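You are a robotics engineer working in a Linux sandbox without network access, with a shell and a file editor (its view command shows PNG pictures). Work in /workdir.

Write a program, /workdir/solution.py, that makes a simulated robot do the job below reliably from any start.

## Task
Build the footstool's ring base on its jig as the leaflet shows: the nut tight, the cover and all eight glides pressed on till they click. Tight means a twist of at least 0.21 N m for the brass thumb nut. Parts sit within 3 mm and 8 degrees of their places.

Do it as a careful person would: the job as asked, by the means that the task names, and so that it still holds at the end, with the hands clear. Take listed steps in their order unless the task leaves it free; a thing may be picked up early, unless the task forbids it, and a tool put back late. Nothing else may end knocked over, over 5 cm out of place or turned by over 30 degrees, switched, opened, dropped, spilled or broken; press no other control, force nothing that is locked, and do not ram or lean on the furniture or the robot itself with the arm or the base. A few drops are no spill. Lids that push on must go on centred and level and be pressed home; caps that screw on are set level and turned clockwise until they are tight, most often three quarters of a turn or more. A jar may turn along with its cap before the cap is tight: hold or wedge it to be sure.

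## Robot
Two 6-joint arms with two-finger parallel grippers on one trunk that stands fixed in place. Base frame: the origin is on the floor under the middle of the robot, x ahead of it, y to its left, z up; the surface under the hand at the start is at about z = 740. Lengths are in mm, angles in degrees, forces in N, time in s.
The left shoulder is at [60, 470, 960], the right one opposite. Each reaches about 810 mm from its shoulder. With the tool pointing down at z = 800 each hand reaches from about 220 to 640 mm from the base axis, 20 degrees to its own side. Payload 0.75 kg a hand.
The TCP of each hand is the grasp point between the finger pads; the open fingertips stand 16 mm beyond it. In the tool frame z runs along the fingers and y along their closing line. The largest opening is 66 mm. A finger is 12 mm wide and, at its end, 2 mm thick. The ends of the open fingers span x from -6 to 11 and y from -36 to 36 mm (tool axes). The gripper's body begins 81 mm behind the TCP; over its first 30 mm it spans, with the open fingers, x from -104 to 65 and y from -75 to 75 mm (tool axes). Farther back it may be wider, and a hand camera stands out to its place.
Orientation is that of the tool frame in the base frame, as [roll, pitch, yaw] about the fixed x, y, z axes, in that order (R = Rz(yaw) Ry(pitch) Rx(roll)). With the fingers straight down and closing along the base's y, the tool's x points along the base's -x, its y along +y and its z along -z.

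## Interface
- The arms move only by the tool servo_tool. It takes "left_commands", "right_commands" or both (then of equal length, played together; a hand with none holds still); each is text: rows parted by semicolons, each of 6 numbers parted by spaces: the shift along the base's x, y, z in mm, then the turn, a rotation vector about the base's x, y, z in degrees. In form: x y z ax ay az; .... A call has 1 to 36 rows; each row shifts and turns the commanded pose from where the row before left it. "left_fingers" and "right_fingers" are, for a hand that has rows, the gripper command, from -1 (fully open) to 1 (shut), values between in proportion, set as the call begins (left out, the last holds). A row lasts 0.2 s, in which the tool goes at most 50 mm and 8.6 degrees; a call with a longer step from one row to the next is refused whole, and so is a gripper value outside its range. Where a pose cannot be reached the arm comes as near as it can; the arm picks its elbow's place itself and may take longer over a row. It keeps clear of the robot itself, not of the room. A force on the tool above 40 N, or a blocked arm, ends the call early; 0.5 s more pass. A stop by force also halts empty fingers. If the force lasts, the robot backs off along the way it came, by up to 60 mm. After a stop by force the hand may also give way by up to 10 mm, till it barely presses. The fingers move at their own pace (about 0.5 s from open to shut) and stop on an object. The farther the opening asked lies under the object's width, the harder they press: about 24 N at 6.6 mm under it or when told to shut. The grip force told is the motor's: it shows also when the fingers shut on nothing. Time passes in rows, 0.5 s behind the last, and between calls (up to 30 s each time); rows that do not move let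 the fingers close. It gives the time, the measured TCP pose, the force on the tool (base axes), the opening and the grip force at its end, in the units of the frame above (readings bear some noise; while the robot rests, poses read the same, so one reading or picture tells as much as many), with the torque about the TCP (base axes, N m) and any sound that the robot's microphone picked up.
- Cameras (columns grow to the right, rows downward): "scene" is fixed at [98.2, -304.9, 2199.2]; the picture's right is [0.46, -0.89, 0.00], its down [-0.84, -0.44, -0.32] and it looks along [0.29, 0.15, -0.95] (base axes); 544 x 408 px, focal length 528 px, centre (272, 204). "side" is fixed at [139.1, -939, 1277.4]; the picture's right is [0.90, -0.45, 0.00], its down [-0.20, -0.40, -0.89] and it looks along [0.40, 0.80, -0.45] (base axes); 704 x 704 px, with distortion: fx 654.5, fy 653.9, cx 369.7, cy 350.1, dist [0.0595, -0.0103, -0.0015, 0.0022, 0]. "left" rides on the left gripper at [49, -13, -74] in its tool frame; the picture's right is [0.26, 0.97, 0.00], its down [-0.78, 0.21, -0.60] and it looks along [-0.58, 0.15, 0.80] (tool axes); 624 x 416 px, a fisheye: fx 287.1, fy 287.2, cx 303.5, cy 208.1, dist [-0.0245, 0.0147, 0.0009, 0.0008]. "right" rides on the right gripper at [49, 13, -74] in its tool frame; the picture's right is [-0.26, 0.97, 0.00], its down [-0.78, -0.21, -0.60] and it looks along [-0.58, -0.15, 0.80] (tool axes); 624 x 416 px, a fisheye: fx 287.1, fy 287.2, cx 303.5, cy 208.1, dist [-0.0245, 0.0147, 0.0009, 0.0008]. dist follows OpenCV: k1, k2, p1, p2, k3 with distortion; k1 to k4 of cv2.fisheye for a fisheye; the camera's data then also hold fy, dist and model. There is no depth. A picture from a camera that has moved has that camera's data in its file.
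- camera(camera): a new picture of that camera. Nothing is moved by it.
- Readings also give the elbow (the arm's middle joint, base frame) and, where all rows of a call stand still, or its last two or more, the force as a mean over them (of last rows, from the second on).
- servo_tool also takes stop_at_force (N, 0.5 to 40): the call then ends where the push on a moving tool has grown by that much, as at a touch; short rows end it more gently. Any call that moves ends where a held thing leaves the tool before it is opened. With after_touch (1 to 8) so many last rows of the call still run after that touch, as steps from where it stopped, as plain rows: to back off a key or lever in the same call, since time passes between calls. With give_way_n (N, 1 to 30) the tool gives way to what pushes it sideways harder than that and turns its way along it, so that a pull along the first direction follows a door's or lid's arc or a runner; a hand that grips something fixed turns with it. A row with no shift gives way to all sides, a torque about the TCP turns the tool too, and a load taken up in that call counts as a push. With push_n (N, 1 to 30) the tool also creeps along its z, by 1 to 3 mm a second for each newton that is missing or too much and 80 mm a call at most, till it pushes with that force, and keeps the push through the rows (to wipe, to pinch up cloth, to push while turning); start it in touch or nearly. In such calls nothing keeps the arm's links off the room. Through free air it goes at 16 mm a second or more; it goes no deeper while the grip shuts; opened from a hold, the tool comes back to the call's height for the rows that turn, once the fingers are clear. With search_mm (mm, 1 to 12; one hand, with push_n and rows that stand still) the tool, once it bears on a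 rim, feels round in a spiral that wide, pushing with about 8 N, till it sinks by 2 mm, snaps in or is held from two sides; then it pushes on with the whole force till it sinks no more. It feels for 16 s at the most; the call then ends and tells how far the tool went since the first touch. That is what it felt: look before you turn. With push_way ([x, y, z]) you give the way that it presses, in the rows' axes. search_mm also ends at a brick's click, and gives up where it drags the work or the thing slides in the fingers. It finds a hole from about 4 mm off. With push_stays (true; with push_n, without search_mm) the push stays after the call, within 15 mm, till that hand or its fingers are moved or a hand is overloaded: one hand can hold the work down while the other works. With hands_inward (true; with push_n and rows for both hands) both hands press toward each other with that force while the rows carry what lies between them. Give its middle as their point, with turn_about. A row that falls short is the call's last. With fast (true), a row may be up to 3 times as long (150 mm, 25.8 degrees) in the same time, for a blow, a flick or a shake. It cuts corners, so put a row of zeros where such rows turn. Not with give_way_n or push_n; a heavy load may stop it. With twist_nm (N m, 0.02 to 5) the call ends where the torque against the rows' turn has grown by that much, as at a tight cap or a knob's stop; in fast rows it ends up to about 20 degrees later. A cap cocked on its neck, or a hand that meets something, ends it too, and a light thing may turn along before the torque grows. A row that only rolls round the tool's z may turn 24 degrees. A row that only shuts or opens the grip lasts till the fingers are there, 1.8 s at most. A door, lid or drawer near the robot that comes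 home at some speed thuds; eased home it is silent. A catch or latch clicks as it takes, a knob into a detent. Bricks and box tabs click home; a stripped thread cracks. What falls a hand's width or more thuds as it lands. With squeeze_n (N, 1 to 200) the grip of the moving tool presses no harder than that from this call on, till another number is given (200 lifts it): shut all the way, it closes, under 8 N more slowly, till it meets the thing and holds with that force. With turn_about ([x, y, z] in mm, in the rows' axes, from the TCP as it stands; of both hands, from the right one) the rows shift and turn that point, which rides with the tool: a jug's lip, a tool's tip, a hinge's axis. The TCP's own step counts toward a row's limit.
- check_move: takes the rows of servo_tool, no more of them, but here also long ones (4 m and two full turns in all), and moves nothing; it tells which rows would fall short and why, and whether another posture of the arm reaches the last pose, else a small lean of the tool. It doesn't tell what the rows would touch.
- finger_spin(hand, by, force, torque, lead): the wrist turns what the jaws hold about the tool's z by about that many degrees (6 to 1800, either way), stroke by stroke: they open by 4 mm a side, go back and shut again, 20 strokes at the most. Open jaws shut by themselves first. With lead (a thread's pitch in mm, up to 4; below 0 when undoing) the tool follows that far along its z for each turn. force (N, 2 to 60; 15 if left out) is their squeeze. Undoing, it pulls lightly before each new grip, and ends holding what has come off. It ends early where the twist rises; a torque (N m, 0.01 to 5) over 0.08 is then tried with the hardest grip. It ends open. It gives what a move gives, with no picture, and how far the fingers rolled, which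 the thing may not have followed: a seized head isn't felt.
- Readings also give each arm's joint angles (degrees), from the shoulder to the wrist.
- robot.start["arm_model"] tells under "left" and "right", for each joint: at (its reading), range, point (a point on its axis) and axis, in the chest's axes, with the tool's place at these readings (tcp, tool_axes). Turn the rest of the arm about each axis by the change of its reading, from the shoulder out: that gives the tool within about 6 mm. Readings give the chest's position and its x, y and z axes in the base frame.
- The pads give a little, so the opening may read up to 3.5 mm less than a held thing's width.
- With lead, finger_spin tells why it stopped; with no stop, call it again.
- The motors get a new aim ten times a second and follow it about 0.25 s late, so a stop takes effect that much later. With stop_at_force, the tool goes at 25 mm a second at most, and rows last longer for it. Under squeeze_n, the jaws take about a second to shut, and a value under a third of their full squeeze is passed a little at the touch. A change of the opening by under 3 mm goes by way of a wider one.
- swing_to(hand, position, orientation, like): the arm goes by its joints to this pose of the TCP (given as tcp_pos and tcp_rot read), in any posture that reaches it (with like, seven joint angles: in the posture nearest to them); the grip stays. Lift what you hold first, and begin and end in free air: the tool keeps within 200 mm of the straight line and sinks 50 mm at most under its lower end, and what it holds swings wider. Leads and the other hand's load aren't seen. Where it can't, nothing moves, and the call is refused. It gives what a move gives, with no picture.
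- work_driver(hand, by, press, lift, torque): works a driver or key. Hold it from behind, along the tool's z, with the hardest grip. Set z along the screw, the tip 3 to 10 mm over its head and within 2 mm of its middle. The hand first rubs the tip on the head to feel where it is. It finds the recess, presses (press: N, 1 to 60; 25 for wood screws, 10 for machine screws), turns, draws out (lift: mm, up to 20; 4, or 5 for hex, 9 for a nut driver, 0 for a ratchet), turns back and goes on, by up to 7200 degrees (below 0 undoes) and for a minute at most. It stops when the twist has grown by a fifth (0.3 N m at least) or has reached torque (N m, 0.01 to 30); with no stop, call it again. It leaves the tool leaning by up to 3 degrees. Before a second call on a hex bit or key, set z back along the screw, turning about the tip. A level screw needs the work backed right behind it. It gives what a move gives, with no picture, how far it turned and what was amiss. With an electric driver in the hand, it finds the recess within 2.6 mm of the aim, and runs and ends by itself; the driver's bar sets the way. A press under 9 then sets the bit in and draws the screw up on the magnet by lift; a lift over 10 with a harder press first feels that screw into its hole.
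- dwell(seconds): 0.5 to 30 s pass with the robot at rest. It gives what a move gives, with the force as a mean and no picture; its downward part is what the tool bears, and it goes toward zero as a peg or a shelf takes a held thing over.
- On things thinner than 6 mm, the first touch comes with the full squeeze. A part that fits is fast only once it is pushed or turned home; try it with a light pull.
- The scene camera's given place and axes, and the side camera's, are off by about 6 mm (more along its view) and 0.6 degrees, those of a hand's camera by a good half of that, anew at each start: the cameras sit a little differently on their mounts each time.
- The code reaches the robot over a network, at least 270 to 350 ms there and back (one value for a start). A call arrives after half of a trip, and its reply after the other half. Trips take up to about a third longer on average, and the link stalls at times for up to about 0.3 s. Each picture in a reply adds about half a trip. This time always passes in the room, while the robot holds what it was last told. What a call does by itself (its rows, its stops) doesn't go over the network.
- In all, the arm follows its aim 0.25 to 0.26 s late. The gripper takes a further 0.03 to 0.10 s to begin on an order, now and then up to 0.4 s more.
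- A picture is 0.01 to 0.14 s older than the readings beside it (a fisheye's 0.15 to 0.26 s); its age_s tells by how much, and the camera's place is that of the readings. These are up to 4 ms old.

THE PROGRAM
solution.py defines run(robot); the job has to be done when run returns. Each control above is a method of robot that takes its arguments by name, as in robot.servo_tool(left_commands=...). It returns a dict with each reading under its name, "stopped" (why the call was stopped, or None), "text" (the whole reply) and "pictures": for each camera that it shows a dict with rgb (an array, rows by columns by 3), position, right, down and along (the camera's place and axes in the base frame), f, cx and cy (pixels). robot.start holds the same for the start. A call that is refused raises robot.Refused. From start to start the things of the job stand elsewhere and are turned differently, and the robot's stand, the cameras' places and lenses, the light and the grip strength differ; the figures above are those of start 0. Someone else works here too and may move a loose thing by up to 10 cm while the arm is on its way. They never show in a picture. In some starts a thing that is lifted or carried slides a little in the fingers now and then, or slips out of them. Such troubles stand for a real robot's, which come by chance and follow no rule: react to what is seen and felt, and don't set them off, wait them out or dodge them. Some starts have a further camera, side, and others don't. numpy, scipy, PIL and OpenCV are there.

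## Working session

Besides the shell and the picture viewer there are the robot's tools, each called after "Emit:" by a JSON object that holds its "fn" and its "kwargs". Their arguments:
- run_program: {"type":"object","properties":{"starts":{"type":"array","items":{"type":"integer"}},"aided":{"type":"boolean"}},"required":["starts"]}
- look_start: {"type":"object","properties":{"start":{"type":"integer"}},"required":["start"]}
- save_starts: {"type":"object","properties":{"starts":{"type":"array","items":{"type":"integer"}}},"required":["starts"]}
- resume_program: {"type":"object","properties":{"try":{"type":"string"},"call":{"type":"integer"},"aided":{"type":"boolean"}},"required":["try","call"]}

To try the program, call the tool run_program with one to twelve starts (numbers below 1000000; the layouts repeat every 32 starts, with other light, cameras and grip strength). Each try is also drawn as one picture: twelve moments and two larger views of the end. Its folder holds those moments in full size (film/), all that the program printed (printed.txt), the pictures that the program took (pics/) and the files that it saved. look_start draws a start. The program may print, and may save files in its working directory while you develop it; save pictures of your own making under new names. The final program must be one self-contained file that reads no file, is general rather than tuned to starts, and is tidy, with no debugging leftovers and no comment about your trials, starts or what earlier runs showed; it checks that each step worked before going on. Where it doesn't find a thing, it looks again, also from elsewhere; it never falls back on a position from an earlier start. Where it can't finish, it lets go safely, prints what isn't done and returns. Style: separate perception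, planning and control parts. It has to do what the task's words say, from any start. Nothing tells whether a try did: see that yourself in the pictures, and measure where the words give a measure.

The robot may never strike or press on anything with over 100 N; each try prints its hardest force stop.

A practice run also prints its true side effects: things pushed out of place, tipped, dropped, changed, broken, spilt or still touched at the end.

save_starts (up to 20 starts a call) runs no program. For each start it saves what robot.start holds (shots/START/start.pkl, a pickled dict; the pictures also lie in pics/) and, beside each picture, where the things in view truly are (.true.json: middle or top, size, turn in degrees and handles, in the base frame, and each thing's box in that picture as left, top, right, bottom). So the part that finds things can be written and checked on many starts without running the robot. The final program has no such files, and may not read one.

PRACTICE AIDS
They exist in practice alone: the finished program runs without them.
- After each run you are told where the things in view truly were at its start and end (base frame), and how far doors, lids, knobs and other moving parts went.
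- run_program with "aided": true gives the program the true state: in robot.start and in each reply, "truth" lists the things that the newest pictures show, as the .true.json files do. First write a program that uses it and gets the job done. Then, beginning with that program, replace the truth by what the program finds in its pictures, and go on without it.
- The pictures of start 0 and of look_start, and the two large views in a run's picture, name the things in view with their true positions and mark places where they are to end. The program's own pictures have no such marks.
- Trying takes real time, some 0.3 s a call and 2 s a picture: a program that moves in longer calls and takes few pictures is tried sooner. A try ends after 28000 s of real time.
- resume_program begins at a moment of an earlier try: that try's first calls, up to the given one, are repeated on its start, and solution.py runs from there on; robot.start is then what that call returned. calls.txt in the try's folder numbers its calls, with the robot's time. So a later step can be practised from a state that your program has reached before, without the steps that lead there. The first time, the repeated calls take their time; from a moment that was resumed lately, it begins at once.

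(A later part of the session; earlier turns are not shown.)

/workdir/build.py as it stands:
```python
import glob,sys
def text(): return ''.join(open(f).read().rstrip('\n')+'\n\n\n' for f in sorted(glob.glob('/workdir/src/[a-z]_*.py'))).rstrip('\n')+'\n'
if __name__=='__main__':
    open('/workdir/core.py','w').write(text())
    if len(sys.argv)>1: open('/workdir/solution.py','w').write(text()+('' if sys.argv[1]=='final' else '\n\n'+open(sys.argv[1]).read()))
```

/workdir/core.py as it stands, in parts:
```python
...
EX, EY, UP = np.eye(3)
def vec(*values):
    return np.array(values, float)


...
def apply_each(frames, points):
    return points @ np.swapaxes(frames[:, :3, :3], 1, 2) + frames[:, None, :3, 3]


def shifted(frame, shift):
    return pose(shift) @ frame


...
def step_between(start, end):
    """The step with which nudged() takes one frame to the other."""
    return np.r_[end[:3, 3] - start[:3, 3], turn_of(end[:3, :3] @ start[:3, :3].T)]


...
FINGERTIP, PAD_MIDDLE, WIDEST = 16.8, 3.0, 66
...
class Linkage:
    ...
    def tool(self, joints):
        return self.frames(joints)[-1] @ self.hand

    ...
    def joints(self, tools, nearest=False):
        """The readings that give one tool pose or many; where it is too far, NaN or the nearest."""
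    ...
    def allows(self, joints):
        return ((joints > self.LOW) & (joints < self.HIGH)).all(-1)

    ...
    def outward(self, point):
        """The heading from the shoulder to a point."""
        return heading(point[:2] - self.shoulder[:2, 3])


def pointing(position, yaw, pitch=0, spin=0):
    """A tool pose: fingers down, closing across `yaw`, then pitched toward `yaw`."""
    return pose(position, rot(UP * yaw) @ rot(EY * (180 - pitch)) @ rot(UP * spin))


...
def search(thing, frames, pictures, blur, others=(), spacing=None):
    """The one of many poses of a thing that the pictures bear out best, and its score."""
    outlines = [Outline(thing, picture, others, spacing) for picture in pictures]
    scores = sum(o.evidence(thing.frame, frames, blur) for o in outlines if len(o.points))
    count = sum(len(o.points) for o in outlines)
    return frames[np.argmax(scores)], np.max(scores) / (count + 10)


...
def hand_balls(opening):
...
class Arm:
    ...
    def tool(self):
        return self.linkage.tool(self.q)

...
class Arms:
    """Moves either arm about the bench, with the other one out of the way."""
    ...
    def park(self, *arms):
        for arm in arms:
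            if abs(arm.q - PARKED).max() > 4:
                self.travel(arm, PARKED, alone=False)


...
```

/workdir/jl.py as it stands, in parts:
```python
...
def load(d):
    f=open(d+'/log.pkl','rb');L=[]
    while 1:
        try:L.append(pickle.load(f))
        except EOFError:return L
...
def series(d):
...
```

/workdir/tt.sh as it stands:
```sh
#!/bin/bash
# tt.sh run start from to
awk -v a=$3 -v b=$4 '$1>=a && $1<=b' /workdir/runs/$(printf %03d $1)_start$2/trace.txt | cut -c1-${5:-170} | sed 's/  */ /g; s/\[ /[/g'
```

View /workdir/v/a.png

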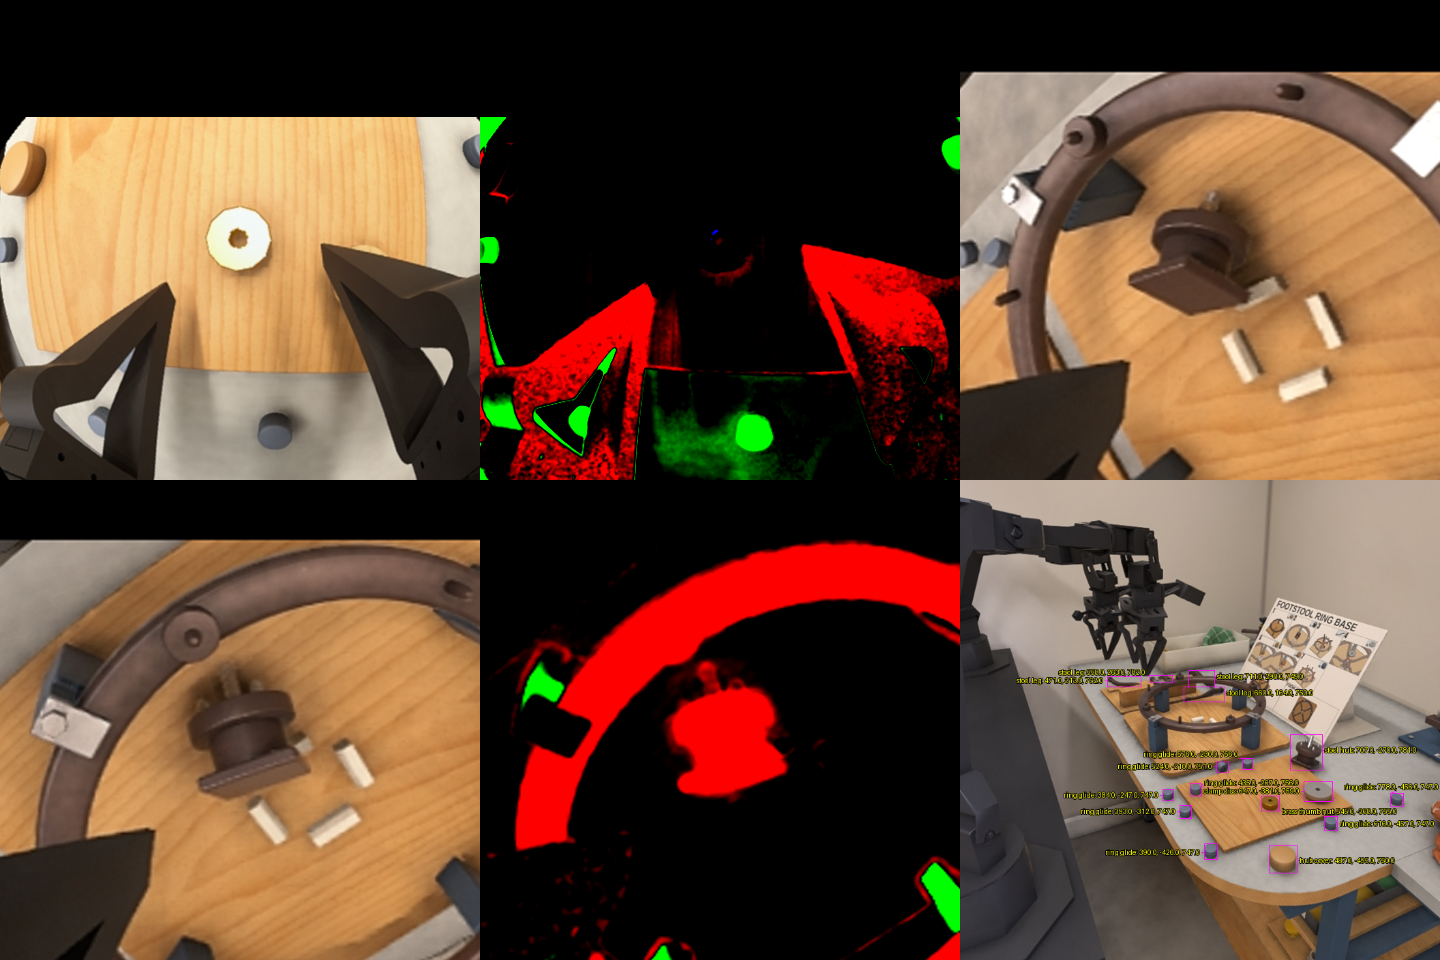

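```bash
cd /workdir && cat > t.py <<'E'
from jl import *
for d,a,b in(('runs/023_start16',54,57),('runs/021_start27',268,274),('runs/021_start3',178,179),('runs/023_start3',156,157)):
    for e in series(d):
        if a<=e['n']<=b:r=e['r'];s=e['s'];print(e['n'],len(e['C'])-1,r['time'],r[s+'_tcp_pos'],r[s+'_width'],r[s+'_finger_force'],e['q1'].round(),r.get('heard'),r['stopped'])
        if e['n']==b and '16' in d:print(e['C'][:,:3,3].round().tolist())
E
python3 t.py; ./tt.sh 21 27 262 285
```

```text
54 3 129.4 [537.0, -166.5, 795.5] 55.3 30.8 [  41.00   45.00   78.00  -35.00   46.00 -100.00] None None
55 6 131.6 [536.1, -168.3, 818.3] 55.3 31.0 [  41.00   42.00   77.00  -33.00   49.00 -102.00] None None
56 36 140.3 [459.6, 49.7, 953.7] 54.8 29.9 [  51.00   51.00   34.00    4.00   70.00  141.00] None None
57 9 143.5 [455.9, 73.2, 827.6] 0.1 24.5 [  52.00   59.00   43.00    8.00   51.00  157.00] None stopped in row 9 (right hand): the held thing left the tool; the commanded pose is now the measured one
[[460.0, 54.0, 975.0], [456.0, 61.0, 976.0], [452.0, 66.0, 977.0], [452.0, 72.0, 949.0], [455.0, 77.0, 907.0], [456.0, 79.0, 866.0], [456.0, 79.0, 851.0], [456.0, 78.0, 845.0], [456.0, 78.0, 843.0], [456.0, 78.0, 843.0]]
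268 2 500.8 [522.9, 18.1, 849.9] 16.3 32.9 [ 43.00  48.00  59.00   6.00  44.00   2.00] None None
269 5 502.6 [522.3, 18.4, 867.0] 16.3 33.3 [ 43.00  47.00  58.00   6.00  46.00   2.00] None None
270 4 504.2 [522.1, 17.2, 874.6] 16.3 32.6 [ 43.00  47.00  57.00   5.00  48.00   3.00] None None
271 3 505.6 [522.1, 17.0, 874.7] 16.3 32.8 [ 43.00  47.00  56.00   5.00  49.00   3.00] None None
272 2 506.9 [521.3, 17.4, 870.7] 16.3 32.8 [ 43.00  48.00  56.00   5.00  49.00   3.00] None None
273 2 508.1 [520.5, 17.2, 869.2] 16.3 33.2 [ 43.00  48.00  56.00   6.00  48.00   3.00] None None
274 2 509.4 [509.4, 22.0, 858.0] 0.1 25.8 [ 44.00  48.00  58.00   5.00  50.00   3.00] None stopped in row 2 (left hand): the held thing left the tool; the commanded pose is now the measured one
178 3 358.9 [549.0, -279.3, 774.4] 53.2 25.7 [ 32.00  52.00  68.00 -31.00  69.00 -72.00] None None
179 6 361.6 [547.1, -279.7, 799.9] 0.0 19.5 [ 32.00  49.00  68.00 -30.00  71.00 -73.00] None stopped in row 6 (right hand): the held thing left the tool; the commanded pose is now the measured one
156 6 330.0 [546.0, -286.2, 797.0] 53.3 26.6 [ 32.00  39.00  92.00 -47.00  44.00 -87.00] None None
157 36 332.7 [545.5, -265.6, 930.7] 0.0 20.3 [ 33.00  27.00  82.00 -33.00  60.00 -92.00] None stopped in row 7 (right hand): the held thing left the tool; the commanded pose is now the measured one
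262 at [1.5 -0.8 27.6] aim [1.6 0. 22. ] [-9.5 7.9 -1.8]
263 at [3.2 -0.2 23. ] aim [1.6 0. 22. ] [1.5 -1.5 3.1]
264 at [2.8 -0.2 22.9] aim [1.6 0. 22. ] [1.3 -2.9 -2.5]
265 at [2.2 0.2 20.6] aim [1.6 0. 22. ] [10.9 -8.2 -1.3]
266 at [1.5 -1.1 5.5] aim [1.6 0. -1. ] [2.9 -2.3 3.2]
267 push 2.5 [516. 19.2 844.3] [11.7 -10.1 3.2] False
269 at [1.1 -0.1 20.3] aim [1.5 -0.5 24. ] [6.7 -6.3 -5.3]
270 at [1.1 -1.2 27.9] aim [-1.6 0. 22. ] [-2.5 1.8 -3.4]
271 at [1.1 -1.3 28. ] aim [-1.6 0. 22. ] [0.4 0.3 -1. ]
272 at [0.3 -0.8 24.1] aim [-1.6 0. 22. ] [11.8 -10.3 0.1]
273 at [-0.5 -1.1 22.5] aim [-1.6 0. 22. ] [13.2 -12. -0.9]
274 !! None stopped in row 2 (left hand): the held thing left the tool; the commanded pose is now the measured one []
274 TROUBLE move the leg slipped out of the fingers
274 CARRY leg [140.8 308.2 8.7] 18 True
276 track leg 0.88 0.83 n122 [1.1 0.4 0.9 -0.9 0.1 -0.6]
276 confirmed | true [140. 308. 9.] t19 y94.0 err [1.9 0.6 0.5] tilt 19
276 grip left leg 5 27.4 [6. 51. 65. 9. 60. -77.]
278 at [84.3 369.1 -54.4] aim [84.7 366. -57.2] [0.7 -1. 1.4]
279 at [83.6 365.1 -58.4] aim [84.7 366. -57.2] [-0.6 -0.5 1.9]
280 at [84.9 365.6 -56.4] aim [84.7 366. -57.2] [-10.8 0.7 2. ]
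281 at [85. 365.3 -67. ] aim [84.8 365.1 -68.2] [0.7 -0.5 2.5]
282 at [85.2 367. -73.9] aim [84.9 364.7 -73.1] [-10.6 2.5 1.8]
283 gripped 16.1 32.8 [0.9 2.1 -1. 0.2 -0.2 0.3]
284 at [85.7 367.4 -51. ] aim [85.5 366.7 -46.2] [-0.4 1. -3.9]
284 put left [14.8 13. 55. ] 0 19
```

```bash
cd /workdir && cat > d_exp.py <<'E'
import pickle,re
def run(robot):
    out=[];rng=np.random.default_rng(int(robot.start['left_tcp_pos'][0]*10));arms=Arms(robot);arms.park(*arms)
    for arm in arms:
        K=arm.nominal;n=0
        while n<170:
            y=rng.uniform(-420,200)*K.sign;z=rng.choice([760,760,800,860,940,1020]);p=vec(400,y,z)
            T=pointing(p,K.outward(vec(260,y,z))+rng.uniform(-90,90),rng.uniform(0,55),rng.uniform(-180,180))
            q=K.joints(T)
            if not K.allows(q):continue
            tools=[K.tool(x) for x in np.linspace(arm.q,q,9)[1:]];xs=np.arange(330,120,-8);more=[shifted(T,EX*(x-400)) for x in xs]
            ok=K.allows(K.joints(np.array(more)))
            if not ok[:12].all():continue
            tools+=more[:len(ok) if ok.all() else ok.argmin()];rows=[step_between(a,b) for a,b in zip([K.tool(arm.q)]+tools,tools)]
            r=robot.check_move(**{arm.side+'_commands':';'.join(' '.join(f'{v:.3f}' for v in row) for row in rows)});n+=1
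            out.append((arm.side,tools,r['text']))
    pickle.dump(out,open('out.pkl','wb'));print([o[2][:300] for o in out[:3]])
E
python3 build.py d_exp.py
```

```text
(no output)
```

Emit:
{"fn": "run_program", "kwargs": {"starts": [9], "aided": true}}

```text
start 9: the program ran to its end; ended at 121 s after 342 calls; force stops 0; side effects: none; picture: runs/024_start9/film.png
truly, at the start (base frame, mm): stool leg middle [460.0, 397.0, 782.0], turned -97.0 degrees; stool leg middle [335.0, 388.0, 755.0], turned 166.0 degrees; stool leg middle [613.0, 377.0, 752.0], turned -153.0 degrees; stool leg middle [524.0, 376.0, 782.0], turned -88.0 degrees; stool hub middle [484.0, -174.0, 783.0], turned -100.0 degrees; clamp disc middle [547.0, -281.0, 759.0], turned -90.0 degrees; brass thumb nut middle [449.0, -370.0, 746.0], turned -132.0 degrees; hub cover middle [303.0, -332.0, 756.0], turned -131.0 degrees; ring glide middle [330.0, -131.0, 756.0], turned 110.0 degrees; ring glide middle [618.0, -175.0, 747.0], turned -162.0 degrees; ring glide middle [410.0, -136.0, 756.0], turned 97.0 degrees; ring glide middle [395.0, -423.0, 747.0], turned -34.0 degrees; ring glide middle [443.0, -257.0, 756.0], turned -77.0 degrees; ring glide middle [632.0, -265.0, 747.0], turned -156.0 degrees; ring glide middle [337.0, -203.0, 756.0], turned -13.0 degrees; ring glide middle [271.0, -173.0, 747.0], turned 175.0 degrees
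truly, at the end (base frame, mm): stool leg middle [460.0, 397.0, 782.0], turned -97.0 degrees; stool leg middle [335.0, 388.0, 755.0], turned 166.0 degrees; stool leg middle [613.0, 377.0, 752.0], turned -153.0 degrees; stool leg middle [524.0, 376.0, 782.0], turned -88.0 degrees; stool hub middle [484.0, -174.0, 783.0], turned -100.0 degrees; clamp disc middle [547.0, -281.0, 759.0], turned -90.0 degrees; brass thumb nut middle [449.0, -370.0, 746.0], turned -132.0 degrees; hub cover middle [303.0, -332.0, 756.0], turned -131.0 degrees; ring glide middle [330.0, -131.0, 756.0], turned 110.0 degrees; ring glide middle [618.0, -175.0, 747.0], turned -162.0 degrees; ring glide middle [410.0, -136.0, 756.0], turned 97.0 degrees; ring glide middle [395.0, -423.0, 747.0], turned -34.0 degrees; ring glide middle [443.0, -257.0, 756.0], turned -77.0 degrees; ring glide middle [632.0, -265.0, 747.0], turned -156.0 degrees; ring glide middle [337.0, -203.0, 756.0], turned -13.0 degrees; ring glide middle [271.0, -173.0, 747.0], turned 175.0 degrees
['every row is in reach', "left hand would fall short: row 20, 21, 22, 23, 24, 25, 26, 27 (row 20: the arm would meet the robot's body; short by 7.0 mm and 0.0 degrees; no clear posture reaches the last pose from here)", "left hand would fall short: row 22, 23, 24, 25, 26, 27, 28, 29, 30, 31, 32, 33, 34, 35 (row 22: the arm would meet the robot's body; short by 11.0 mm and 0.0 degrees; no clear posture reaches the last pose from here)"]
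```

View /workdir/start0/pics/000_scene.png

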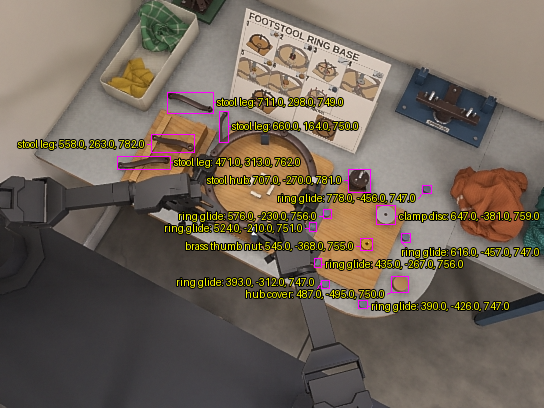

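```bash
cd /workdir && cat > t.py <<'E'
from sp import *
import re
O=pickle.load(open('runs/024_start9/out.pkl','rb'));hit=[];free=[]
for side,tools,text in O:
    m=re.search(r"\(row (\d+): ([^;]*); short by ([\d.]+)",text)
    if not m:free.append(tools[-1]);continue
    k=int(m[1])-1
    if 'body' not in m[2]:print(m[2],end='|');continue
    if k>8:hit.append(shifted(tools[k],4*EX))
print(len(hit),len(free));B=hand_balls(WIDEST);H=apply_each(np.array(hit),B[:,:3]);F=apply_each(np.array(free),B[:,:3])
def gap(P,x,z):return (np.hypot(np.maximum(P[...,0]-x,0),np.maximum(P[...,2]-z,0))+np.minimum(np.maximum(P[...,0]-x,P[...,2]-z),0)-B[:,3])
best=min(((gap(H,x,z).min(1).std(),x,z) for x in range(100,260,10) for z in range(700,1000,10)));print(best);_,x,z=best
g=gap(H,x,z);print(np.percentile(g.min(1),(0,5,25,50,75,95,100)),np.percentile(gap(F,x,z).min(1),(0,5,25)))
k=g.argmin(1)
for j in np.unique(k):print(B[j],(k==j).sum(),g.min(1)[k==j].mean().round(),g.min(1)[k==j].max().round(),np.percentile(H[k==j,j,2],(0,100)).round())
E
python3 t.py
```

```text
166 172
(np.float64(10.228482842974808), 130, 810)
[ 21.73  32.63  40.88  44.85  48.38  54.   111.11] [20.91 26.94 69.16]
[-0.85 34.12 15.8   1.06] 3 48.0 50.0 [769. 842.]
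[ 7.47 34.12 15.8   1.06] 1 32.0 32.0 [843. 843.]
[ 7.94 38.43 -0.08  3.76] 2 54.0 65.0 [813. 840.]
[-4.78 39.64 -4.6   4.52] 1 36.0 36.0 [845. 845.]
[ -5.83  41.09 -10.02   5.43] 1 42.0 42.0 [848. 848.]
[ -7.12  42.82 -16.53   6.49] 2 41.0 46.0 [822. 847.]
[ -8.67  44.88 -24.32   7.76] 1 36.0 36.0 [852. 852.]
[  8.79  44.88 -24.32   7.76] 1 54.0 54.0 [830. 830.]
[-10.56  47.31 -33.64   9.25] 5 49.0 52.0 [809. 834.]
[ 16.48  49.04 -44.74   9.86] 9 49.0 53.0 [809. 847.]
[ -0.85 -34.12  15.8    1.06] 3 40.0 48.0 [774. 847.]
[  7.47 -34.12  15.8    1.06] 7 63.0 111.0 [770. 922.]
[  7.64 -35.75   9.8    2.09] 1 48.0 48.0 [832. 832.]
[  7.94 -38.43  -0.08   3.76] 1 46.0 46.0 [815. 815.]
[ -4.78 -39.64  -4.6    4.52] 1 46.0 46.0 [820. 820.]
[ -5.83 -41.09 -10.02   5.43] 1 42.0 42.0 [849. 849.]
[-10.56 -47.31 -33.64   9.25] 3 46.0 47.0 [802. 835.]
[-13.97 -49.04 -44.74   9.86] 4 49.0 52.0 [813. 841.]
[ 16.48 -49.04 -44.74   9.86] 4 49.0 52.0 [792. 839.]
[   0.    0. -200.   45.] 7 42.0 52.0 [877. 899.]
[-19.   49.  -68.5  15. ] 6 43.0 46.0 [819. 854.]
[-19.  -49.  -68.5  15. ] 4 46.0 49.0 [803. 847.]
[-17. -65. -89.  14.] 4 42.0 45.0 [785. 850.]
[-17.  65. -89.  14.] 10 45.0 51.0 [783. 843.]
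[ 17. -65. -89.  14.] 11 44.0 48.0 [781. 847.]
[ 17.  65. -89.  14.] 13 44.0 50.0 [797. 849.]
[ 53. -12. -80.  16.] 15 40.0 46.0 [790. 864.]
[ 53.   0. -80.  16.] 2 44.0 46.0 [818. 852.]
[ 53.  12. -80.  16.] 19 38.0 45.0 [800. 870.]
[ -84.    0. -115.   24.] 24 48.0 86.0 [763. 910.]
```

```bash
cd /workdir && cat sim.py | head -50; python3 sf.py 'runs/02[13]_*' glide cover; ./tt.sh 23 9 283 330
```

```text
from dv import *
SH={s.name:s for s in(TRAY,RACK,LEAFLET,*PARTS)}
def load(s):
    jig,F,L=pickle.load(open(f'v/det_{s}.pkl','rb'));B=Bench(jig);B.fixtures+=[Thing(SH[n],f) for n,f in F];B.loose=[Thing(SH[n],f,True) for n,f in L]
    errs=pickle.load(open(f'v/cal_{s}.pkl','rb'))[1];return B,{h:Linkage(h,errs[h]) for h in('left','right')}
def sim(s,B,K):
    t0=time.time();p=plan_pull(B,K);out=f'{s}: '
    if p:
        out+=f'pull {p.angle} {norm(p.goal[:3,3]-B.home[:3,3]):.0f} {[x.shape.name for x in p.in_the_way]}';B.move_jig(p.goal)
        for x in p.in_the_way:x.frame=resting_places(x,B,K,Obstacles(B.things(x)))[0].frame
    for sh in PARTS:
        out+=f'\n  {sh.name}: '
        while B.missing(sh):
            seats=free_seats(sh,B);ob=[]
            x=min([x for x in B.loose if x.shape is sh],key=lambda x:tilt_of(x.frame)-x.middle[2]);w=Way(x,seats,B,K);g=w.first_grasp()
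            if g is None:out+=f'NOGRASP{x.middle}';x.frame=seats[0].frame;B.loose.remove(x);B.fitted.append(x);continue
            h,g,op=g;T=x.frame@g;out+=f'{h[0]}{180-tilt_of(T):.0f}({strain(K[h],T[None],op,w.obstacles)[0]:.1f}{"t" if op<w.grasps.opening else ""})'
            for _ in range(4):
                st=w.next_stop(h,g)
                if not isinstance(st,Handover):break
                h='left' if h=='right' else 'right';out+=f'>H{angle_between(g[:3,2],st.grasp[:3,2]):.0f}';g=st.grasp
            if st is None:out+='NOSTOP';st=seats[0]
            c,T=w.release(h,g,st);x.frame=st.frame;out+=f'>{180-tilt_of(T):.0f}({c:.1f})'
            if st in seats:B.loose.remove(x);B.fitted.append(x);out+=' '
            else:out+=f'@{apply(inverse(B.jig.frame),x.middle)[:2].round().astype(int).tolist()}t{tilt_of(x.frame):.0f},'.replace(' ','')
    print(out.replace('\n  clamp',' |').replace('\n  thumb',' |').replace('\n  cover',' | cover').replace('\n  hub',' | hub'),f'{time.time()-t0:.0f}s',flush=True)
if __name__=='__main__':
    for s in map(int,sys.argv[1:]):sim(s,*load(s))
glide 22 0.726 [ 0.45 -0.06 -0.55] [0.59 0.52 0.97]
glide 22 0.784 [ 0.22 -0.13  0.07] [0.49 0.47 0.55]
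[10.78, 13.87, 0.66] 
 sd [0.03 0.18 0.11]
cover 7 0.632 [ 0.3   0.05 -0.69] [0.64 0.5  0.67]
cover 7 0.737 [0.07 0.06 0.01] [0.74 0.57 0.62]
[21.28, 20.5, 3.23] 
 sd [0.06 0.12 0.15]
284 track jig 0.80 0.80 n371 [-0.4 0.2 0.1 0. 0.1 -0.1]
284 track thumb nut 0.80 0.80 n97 [0.2 0.3 0.1 -1.1 1.1 -0.3]
284 sits True [0.2 0.1 1.6] | true [0. 0. 79.] t0 y142.0 err [-0.1 0.1 -0.1] tilt 2
284 STEP 9 the cover pressed on
284 CARRY cover [-161.5 -407. 14.3] 15 True
287 track cover 0.84 0.82 n81 [0.2 0.6 2.1 0.7 0.7 0. ]
287 confirmed | true [-161. -406. 16.] t16 y-131.0 err [-0.3 -0.4 0.4] tilt 14
287 grip right cover 19 53 [26. 25. 122. 6. 51. -0.]
293 gripped 41.8 33.5 [-0.6 -0.7 -1.2 -0.1 0.1 -0.1]
294 put right [-0.3 -0.3 73.8] 0 11.0
296 track cover 0.55 0.65 n68 [0. 0.1 -1. 1.3 0.7 0.3]
296 track cover 0.58 0.67 n68 [5.7 0.3 -3.1 2.1 19.4 0.5]
296 track cover 0.52 0.66 n67 [6. 0.4 -1.2 8.4 1.1 2.5]
296 track cover 0.58 0.51 n68 [6.8 -0.1 -1.3 6.1 0.2 2. ]
296 track cover 0.56 0.66 n67 [0.1 0.1 -1.2 1.9 19.6 0.5]
296 track cover 0.63 0.71 n67 [-0. 0. -0.9 2.2 0.4 0.8]
296 track cover 0.50 0.65 n68 [0.2 0.5 -1.7 3.1 -16.6 1.5]
296 track cover 0.56 0.43 n69 [-5.6 -0.6 0.8 4.1 0.8 -2.3]
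296 track cover 0.51 0.64 n68 [-6. -0.2 -0.9 2.3 0.7 0.6]
296 track cover 0.56 0.65 n67 [-5.7 0.1 -3. 6.8 -19. 1.3]
296 in hand | true [-2. 1. 113.] t1 y98.0 err [-0.3 0.4 -0.1] tilt 2
296 track jig 0.85 0.84 n348 [-0.5 1.3 -0.6 -0. 0.1 -0.1]
297 at [1. -1.3 22.4] aim [0. 0. 23.] [-3.6 -4.5 1.3]
298 at [0.7 0.4 19.3] aim [0. 0. 18.] [0.8 0. 2.2]
299 at [0.6 0.1 15.2] aim [0. 0. 14.] [0.5 1.6 3.5]
300 !! snap None []
300 at [0.9 0.1 0.8] aim [0. 0. -1.] [-3.3 -4.6 3.9]
300 inserted [0.9 0.1 0.8 -0.1 -0.1 -0.1] 33 [50. 54. 53. 13. 42. 152.]
301 !! pop None []
304 track jig 0.87 0.86 n424 [0.2 -0.1 -0.6 -0.1 0.2 0.1]
304 track cover 0.61 0.67 n81 [0.3 -0.3 0.9 1.7 0.1 -0.7]
304 sits True [0.3 0.9 1.6] | true [0. 0. 83.] t0 y97.0 err [-0.6 0.8 1.6] tilt 2
304 press home
311 !! snap None []
311 push 4 [462.1 73.9 852.2] [-4.3 3.5 7.5] True
313 pressed True
313 STEP 10 a glide pressed on
313 CARRY glide [-134.1 -205. 16.4] 1 True
316 track glide 0.80 0.79 n77 [-0.3 0.6 -0.2 2.2 -1.7 0. ]
316 confirmed | true [-134. -205. 16.] t0 y110.0 err [-0.4 0.6 0.2] tilt 2
316 grip right glide 15 32 [44. 36. 98. 19. 51. 53.]
322 gripped 21.0 32.8 [0.2 0.3 0.2 0.2 -0.2 -0.2]
323 put right [-102.8 -101.7 105.8] 0 8
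325 track glide 0.75 0.78 n46 [0.8 0.2 -0.9 0.8 0.2 0.4]
325 in hand | true [-112. -105. 136.] t2 y-36.0 err [-0. 0.5 1.4] tilt 1
325 track jig 0.75 0.74 n193 [0.3 0. 0.1 -0. 0.1 -0. ]
326 at [-0.7 0.2 20.7] aim [0. 0. 20.] [-4.8 -8. -0.2]
327 at [-0.1 -0.1 15.4] aim [0. 0. 15.] [-4. -5.9 -0.4]
328 at [0.4 0.2 10.3] aim [0. 0. 11.] [0.4 1. 2.3]
329 !! snap None []
329 at [0.5 -0.6 1. ] aim [0. 0. -1.] [-2.5 -3.9 5.2]
329 inserted [0.5 -0.6 1. -0.2 0.2 0.1] 15 [60. 35. 77. -12. 60. -126.]
```

View /workdir/v/a.png

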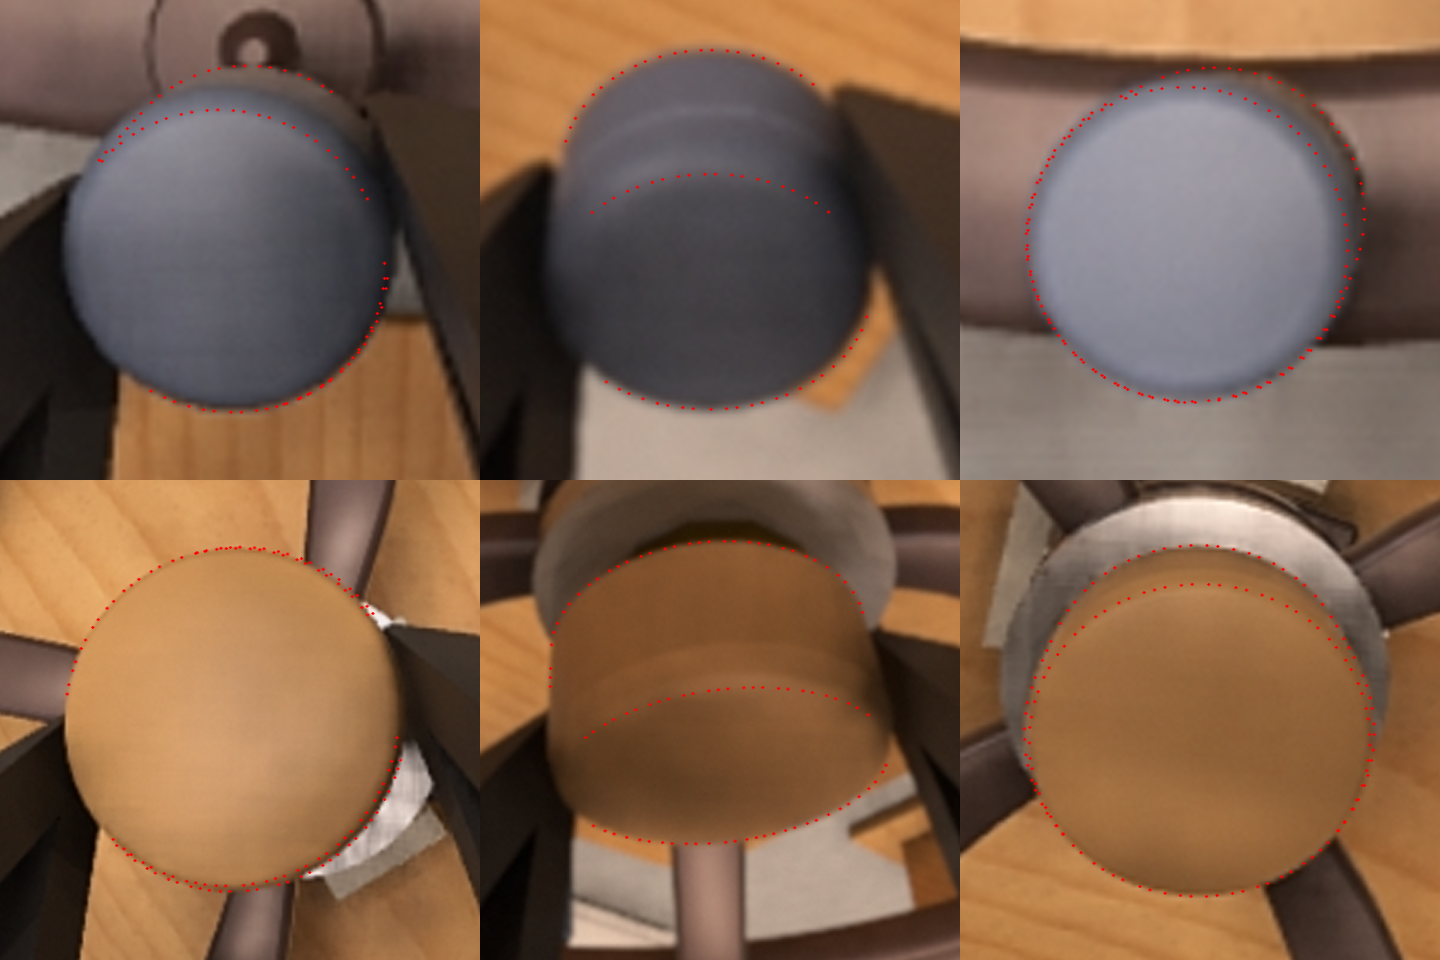

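```bash
cd /workdir && ls && wc -l src/*.py && cat ed.py build.py d_trace.py tt.sh
```

```text
__pycache__
ba.py
build.py
cal.py
cfg.txt
core.py
d_exp.py
d_survey.py
d_trace.py
det.py
devlib.py
dv.py
ed.py
fing.py
jl.py
mont.py
mt.py
o1
o1.txt
o2
ortho.py
pics
pr.sh
runs
sf.py
shots
sim.py
solution.py
sp.py
src
start0
t.py
t2.py
tr.py
tt.sh
v
vis.py
xlib.py
   216 src/a_geometry.py
   184 src/b_shapes.py
    80 src/c_linkage.py
   239 src/d_picture.py
   130 src/e_calibration.py
   272 src/f_parts.py
    63 src/g_bench.py
    96 src/h_clearance.py
    44 src/i_views.py
   332 src/j_grasps.py
    94 src/k_seats.py
   207 src/m_arm.py
   151 src/n_eyes.py
   252 src/o_hands.py
   141 src/p_job.py
  2501 total
def sub(f,a,b,n=1):
    f=f if '/' in f or f.startswith(('d_s','det','dv')) else 'src/'+f
    s=open(f).read();assert s.count(a)>=1,(f,a);assert n!=1 or s.count(a)==1,(f,a,s.count(a));open(f,'w').write(s.replace(a,b))
def between(f,a,b,new):
    f=f if '/' in f else 'src/'+f
    s=open(f).read();i=s.index(a);j=len(s) if b is None else s.index(b,i+1);open(f,'w').write(s[:i]+new+s[j:])
import glob,sys
def text(): return ''.join(open(f).read().rstrip('\n')+'\n\n\n' for f in sorted(glob.glob('/workdir/src/[a-z]_*.py'))).rstrip('\n')+'\n'
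if __name__=='__main__':
    open('/workdir/core.py','w').write(text())
    if len(sys.argv)>1: open('/workdir/solution.py','w').write(text()+('' if sys.argv[1]=='final' else '\n\n'+open(sys.argv[1]).read()))
import pickle,time,traceback,copy
np.set_printoptions(precision=1,suppress=True,linewidth=200)
_NAMES={'stool leg':LEG,'stool hub':HUB,'clamp disc':DISC,'brass thumb nut':NUT,'hub cover':COVER,'ring glide':GLIDE}
_SH={s.name:s for s in(JIG,CLUTTER,TRAY,RACK,LEAFLET,*PARTS)}
_LOG=open('trace.txt','w');_JL=open('log.pkl','wb');_print=print;_S={'n':0,'pics':0,'truth':None,'tr':[]}
def log(*a):_print(_S['n'],*a,file=_LOG,flush=True)
class _R:
    def __init__(s,r):s.r=r;s.start=r.start;s.Refused=r.Refused
    def __getattr__(s,name):
        def f(**k):
            r=getattr(s.r,name)(**k);_S['n']+=1
            if name!='camera':pickle.dump((_S['n'],k,{x:y for x,y in r.items() if x not in('pictures','text','truth')},{a.side:(a.aim,0,0) for a in _S['job'].arms}),_JL);_JL.flush()
            if name=='camera':_S['truth']=r.get('truth');_S['pics']+=1;_S['data']=r['pictures'][k['camera']]
            elif r.get('heard') or r['stopped'] or any('reach' in x for x in r):log('   !!',r.get('heard'),r['stopped'],[(x,r[x]) for x in r if 'reach' in x])
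            return r
        return f
def _truth(part):
    B=_S['job'].arms.bench;T=[t for t in _S['truth'] or [] if _NAMES.get(t['name']) is part.shape]
    if not T or _S.get('J') is None:return ''
    c=apply(inverse(B.home),part.middle)+_S['J'];t=min(T,key=lambda t:norm(t['centre']-c));return f"| true {vec(*t['centre'])-_S['J']} t{t['tilt']} y{t['yaw']} err {c-t['centre']} tilt {tilt_of(part.frame):.0f}"
def _rel(p):return apply(inverse(_S['job'].arms.bench.home),p)
def _state():
    j=_S['job'];B=j.arms.bench;P=lambda L:[(t.shape.name,t.frame,t.sure) for t in L]
    return dict(home=B.home,fix=P(B.fixtures),fitted=P(B.fitted),loose=P(B.loose),mounts=j.eyes.mounts,J=_S.get('J'),step=_S.get('step'),
      arms={a.side:(a.linkage.errors,0,a.q,a.width,B.loose.index(a.load) if a.load else None,a.grasp,a.aim,0) for a in j.arms})
def _wrap(cls,name,before=None,after=None):
    f=getattr(cls,name)
    def g(*a,**k):
        m=before(*a,**k) if before else None
        try:r=f(*a,**k)
        except Trouble as t:
            if not hasattr(t,'told'):t.told=1;log('TROUBLE',name,t);_S['tr'].append(f"{_S['n']}:{t}"[:70])
            raise
        if after:after(r,m,*a,**k)
        return r
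    setattr(cls,name,g)
_track=track
def track(thing,doubt,pictures,others):
    f=_track(thing,doubt,pictures,others);log('    track',thing.shape.name,f'{f.share:.2f} {f.detail:.2f} n{f.count}',step_between(np.eye(4),inverse(doubt.about)@f.frame@inverse(thing.frame)@doubt.about));return f
_identify=identify
def identify(g,p,o):
    f=_identify(g,p,o)
    if _S['job'].bench:log('    identify',g.shape.name,len(p),f'{f.share:.2f} {f.detail:.2f} n{f.count}',_rel(apply(f.frame,g.shape.middle)),round(tilt_of(f.frame)))
    return f
def _shot(r,m,e,arm):
    d=dict(_S['data']);d['rgb']=cv2.imencode('.png',d['rgb'])[1];pickle.dump((arm.side,d,_S['truth'],_state()),open(f"s{_S['n']:04d}.pkl",'wb'))
    for t in _S['truth'] or []:
        if t['name']=='clamp disc' and _S.get('J') is None:_S['J']=vec(*t['centre'])+(-83,355,-19)
_wrap(Eyes,'shot',None,_shot)
_wrap(Eyes,'get_bearings',None,lambda r,m,e:log('bearings',e.bench.home[:3,3],len(e.bench.fixtures),[(t.shape.name[:3],*map(int,_rel(t.middle)),round(tilt_of(t.frame)),int(t.sure)) for t in e.bench.loose]))
_wrap(Eyes,'inspect',None,lambda r,m,e,p:log('  inspected',_truth(p)))
_wrap(Eyes,'confirm',None,lambda r,m,e,p,a:log('  confirmed',_truth(p)))
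_wrap(Eyes,'search_bench',lambda e,t:log('SEARCH'),lambda r,m,e,t:log([(t.shape.name[:3],*map(int,_rel(t.middle)),round(tilt_of(t.frame)),int(t.sure)) for t in e.bench.loose]))
_wrap(Eyes,'check_grasp',None,lambda r,m,e,a,p:log('  in hand',_truth(a.load)))
_wrap(Eyes,'sits_right',None,lambda r,m,e,p,s,pic:log('  sits',r,vec(*misfit(p,s),tilt_of(p.frame)),_truth(p)))
_wrap(Eyes,'find_jig_again',None,lambda r,m,e:log('  jig at',step_between(e.bench.home,e.bench.jig.frame)))
_wrap(Hands,'carry',lambda h,p,s:log('CARRY',p.shape.name,_rel(p.middle),round(tilt_of(p.frame)),p.sure))
_wrap(Hands,'grip',lambda h,a,t,o,s:log('  grip',a.side,s.name,round(180-tilt_of(t)),o,a.linkage.joints(t).round()),lambda r,m,h,a,t,o,s:log('  gripped',a.width,a.reading('finger_force'),step_between(t,a.tool)))
_wrap(Hands,'put',lambda h,a,w,s:log('  put',a.side,_rel(s.frame[:3,3]),round(tilt_of(s.frame)),s.depth))
_wrap(Hands,'insert',lambda h,a,t,d:_S.update(goal=t),lambda r,m,h,a,t,d:(log('  inserted',step_between(t,a.tool),round(180-tilt_of(t)),a.q.round()),_S.update(goal=None)))
_wrap(Hands,'press_home',lambda h,p:log('  press home'),lambda r,m,h,p:log('  pressed',r))
_wrap(Hands,'hand_over',lambda h,g,o:log('  hand over',g.side,g.linkage.joints(o.tool).round()))
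_wrap(Hands,'lay_down',lambda h,a:log('  lay down'))
_wrap(Hands,'withdraw',lambda h,a,o:_S.update(goal=None))
_wrap(Hands,'slide_jig',lambda h,a,g:log('SLIDE',a,_rel(g[:3,3])))
_wrap(Arm,'feel_for_hole',lambda a:a.tool,lambda r,m,a:(log('    felt',step_between(m,a.tool),{k:v for k,v in a.reply.items() if not k.startswith(('left_','right_','chest','pic','text','truth'))}),_S['tr'].append(f"{_S['n']}:felt")))
_wrap(Arm,'push',None,lambda r,m,a,f:log('    push',f,a.tool[:3,3],a.reading('contact_force'),a.clicked))
_wrap(Arm,'move',None,lambda r,m,a,g,*x,**k:_S.get('goal') is not None and log('    at',step_between(_S['goal'],a.tool)[:3],'aim',step_between(_S['goal'],g)[:3],a.reading('contact_force')))
_wrap(NutRunner,'stroke',None,lambda r,m,n:log('  stroke',r,round(n.turned),n.twist(),n.arm.width,n.arm.reading('contact_force'),step_between(n.tool(n.spin(),n.turned),n.arm.tool)))
_wrap(NutRunner,'tighten',None,lambda r,m,n:(log('  tighten',round(r,2),round(n.turned),n.arm.width),_S.update(nut=(round(float(r),2),round(n.turned)))))
for _n in('fit','fasten_nut','draw_jig_near','return_jig'):_wrap(Job,_n)
def _restore(job,d):
    T=lambda L:[Thing(_SH[n],f,s) for n,f,s in L];B=Bench(d['home']);B.fixtures=T(d['fix']);B.jig=B.fixtures[0];B.fitted=T(d['fitted']);B.loose=T(d['loose']);_S['J']=d['J']
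    job.arms.bench=job.bench=B;job.eyes.mounts=d['mounts'];job.hands=Hands(job.arms,job.eyes)
    for a in job.arms:e,_,q,w,l,g,a.aim,_=d['arms'][a.side];a.linkage=Linkage(a.side,e)
def run(robot):
    job=_S['job']=Job(_R(robot));steps=job.steps();first=0;t0=time.process_time();cfg=eval(open('/workdir/cfg.txt').read())
    if robot.start['time']>0:d=pickle.load(open(cfg['resume'],'rb'));_restore(job,d);first=d['step'];_S['n']=int(cfg['resume'][-8:-4])
    Job.TRIES=cfg.get('tries',9)
    try:
        for k in range(first,min(len(steps),cfg.get('stop',99))):
            _S['step']=k
            if k:pickle.dump(_state(),open(f"step{k:02d}_{_S['n']:04d}.pkl",'wb'))
            log('STEP',k,steps[k][0]);job.persist(steps[k][1])
        _print('DONE',end=' ')
    except Trouble as t:_print('GAVE UP at',k,end=' ')
    except Exception:_print(traceback.format_exc()[-700:]);log(traceback.format_exc())
    job.finish();_print(_S['n'],'calls',_S['pics'],'pics',round(time.process_time()-t0),'cpu',_S.get('nut'),_S['tr'][:12])
#!/bin/bash
# tt.sh run start from to
awk -v a=$3 -v b=$4 '$1>=a && $1<=b' /workdir/runs/$(printf %03d $1)_start$2/trace.txt | cut -c1-${5:-170} | sed 's/  */ /g; s/\[ /[/g'
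```

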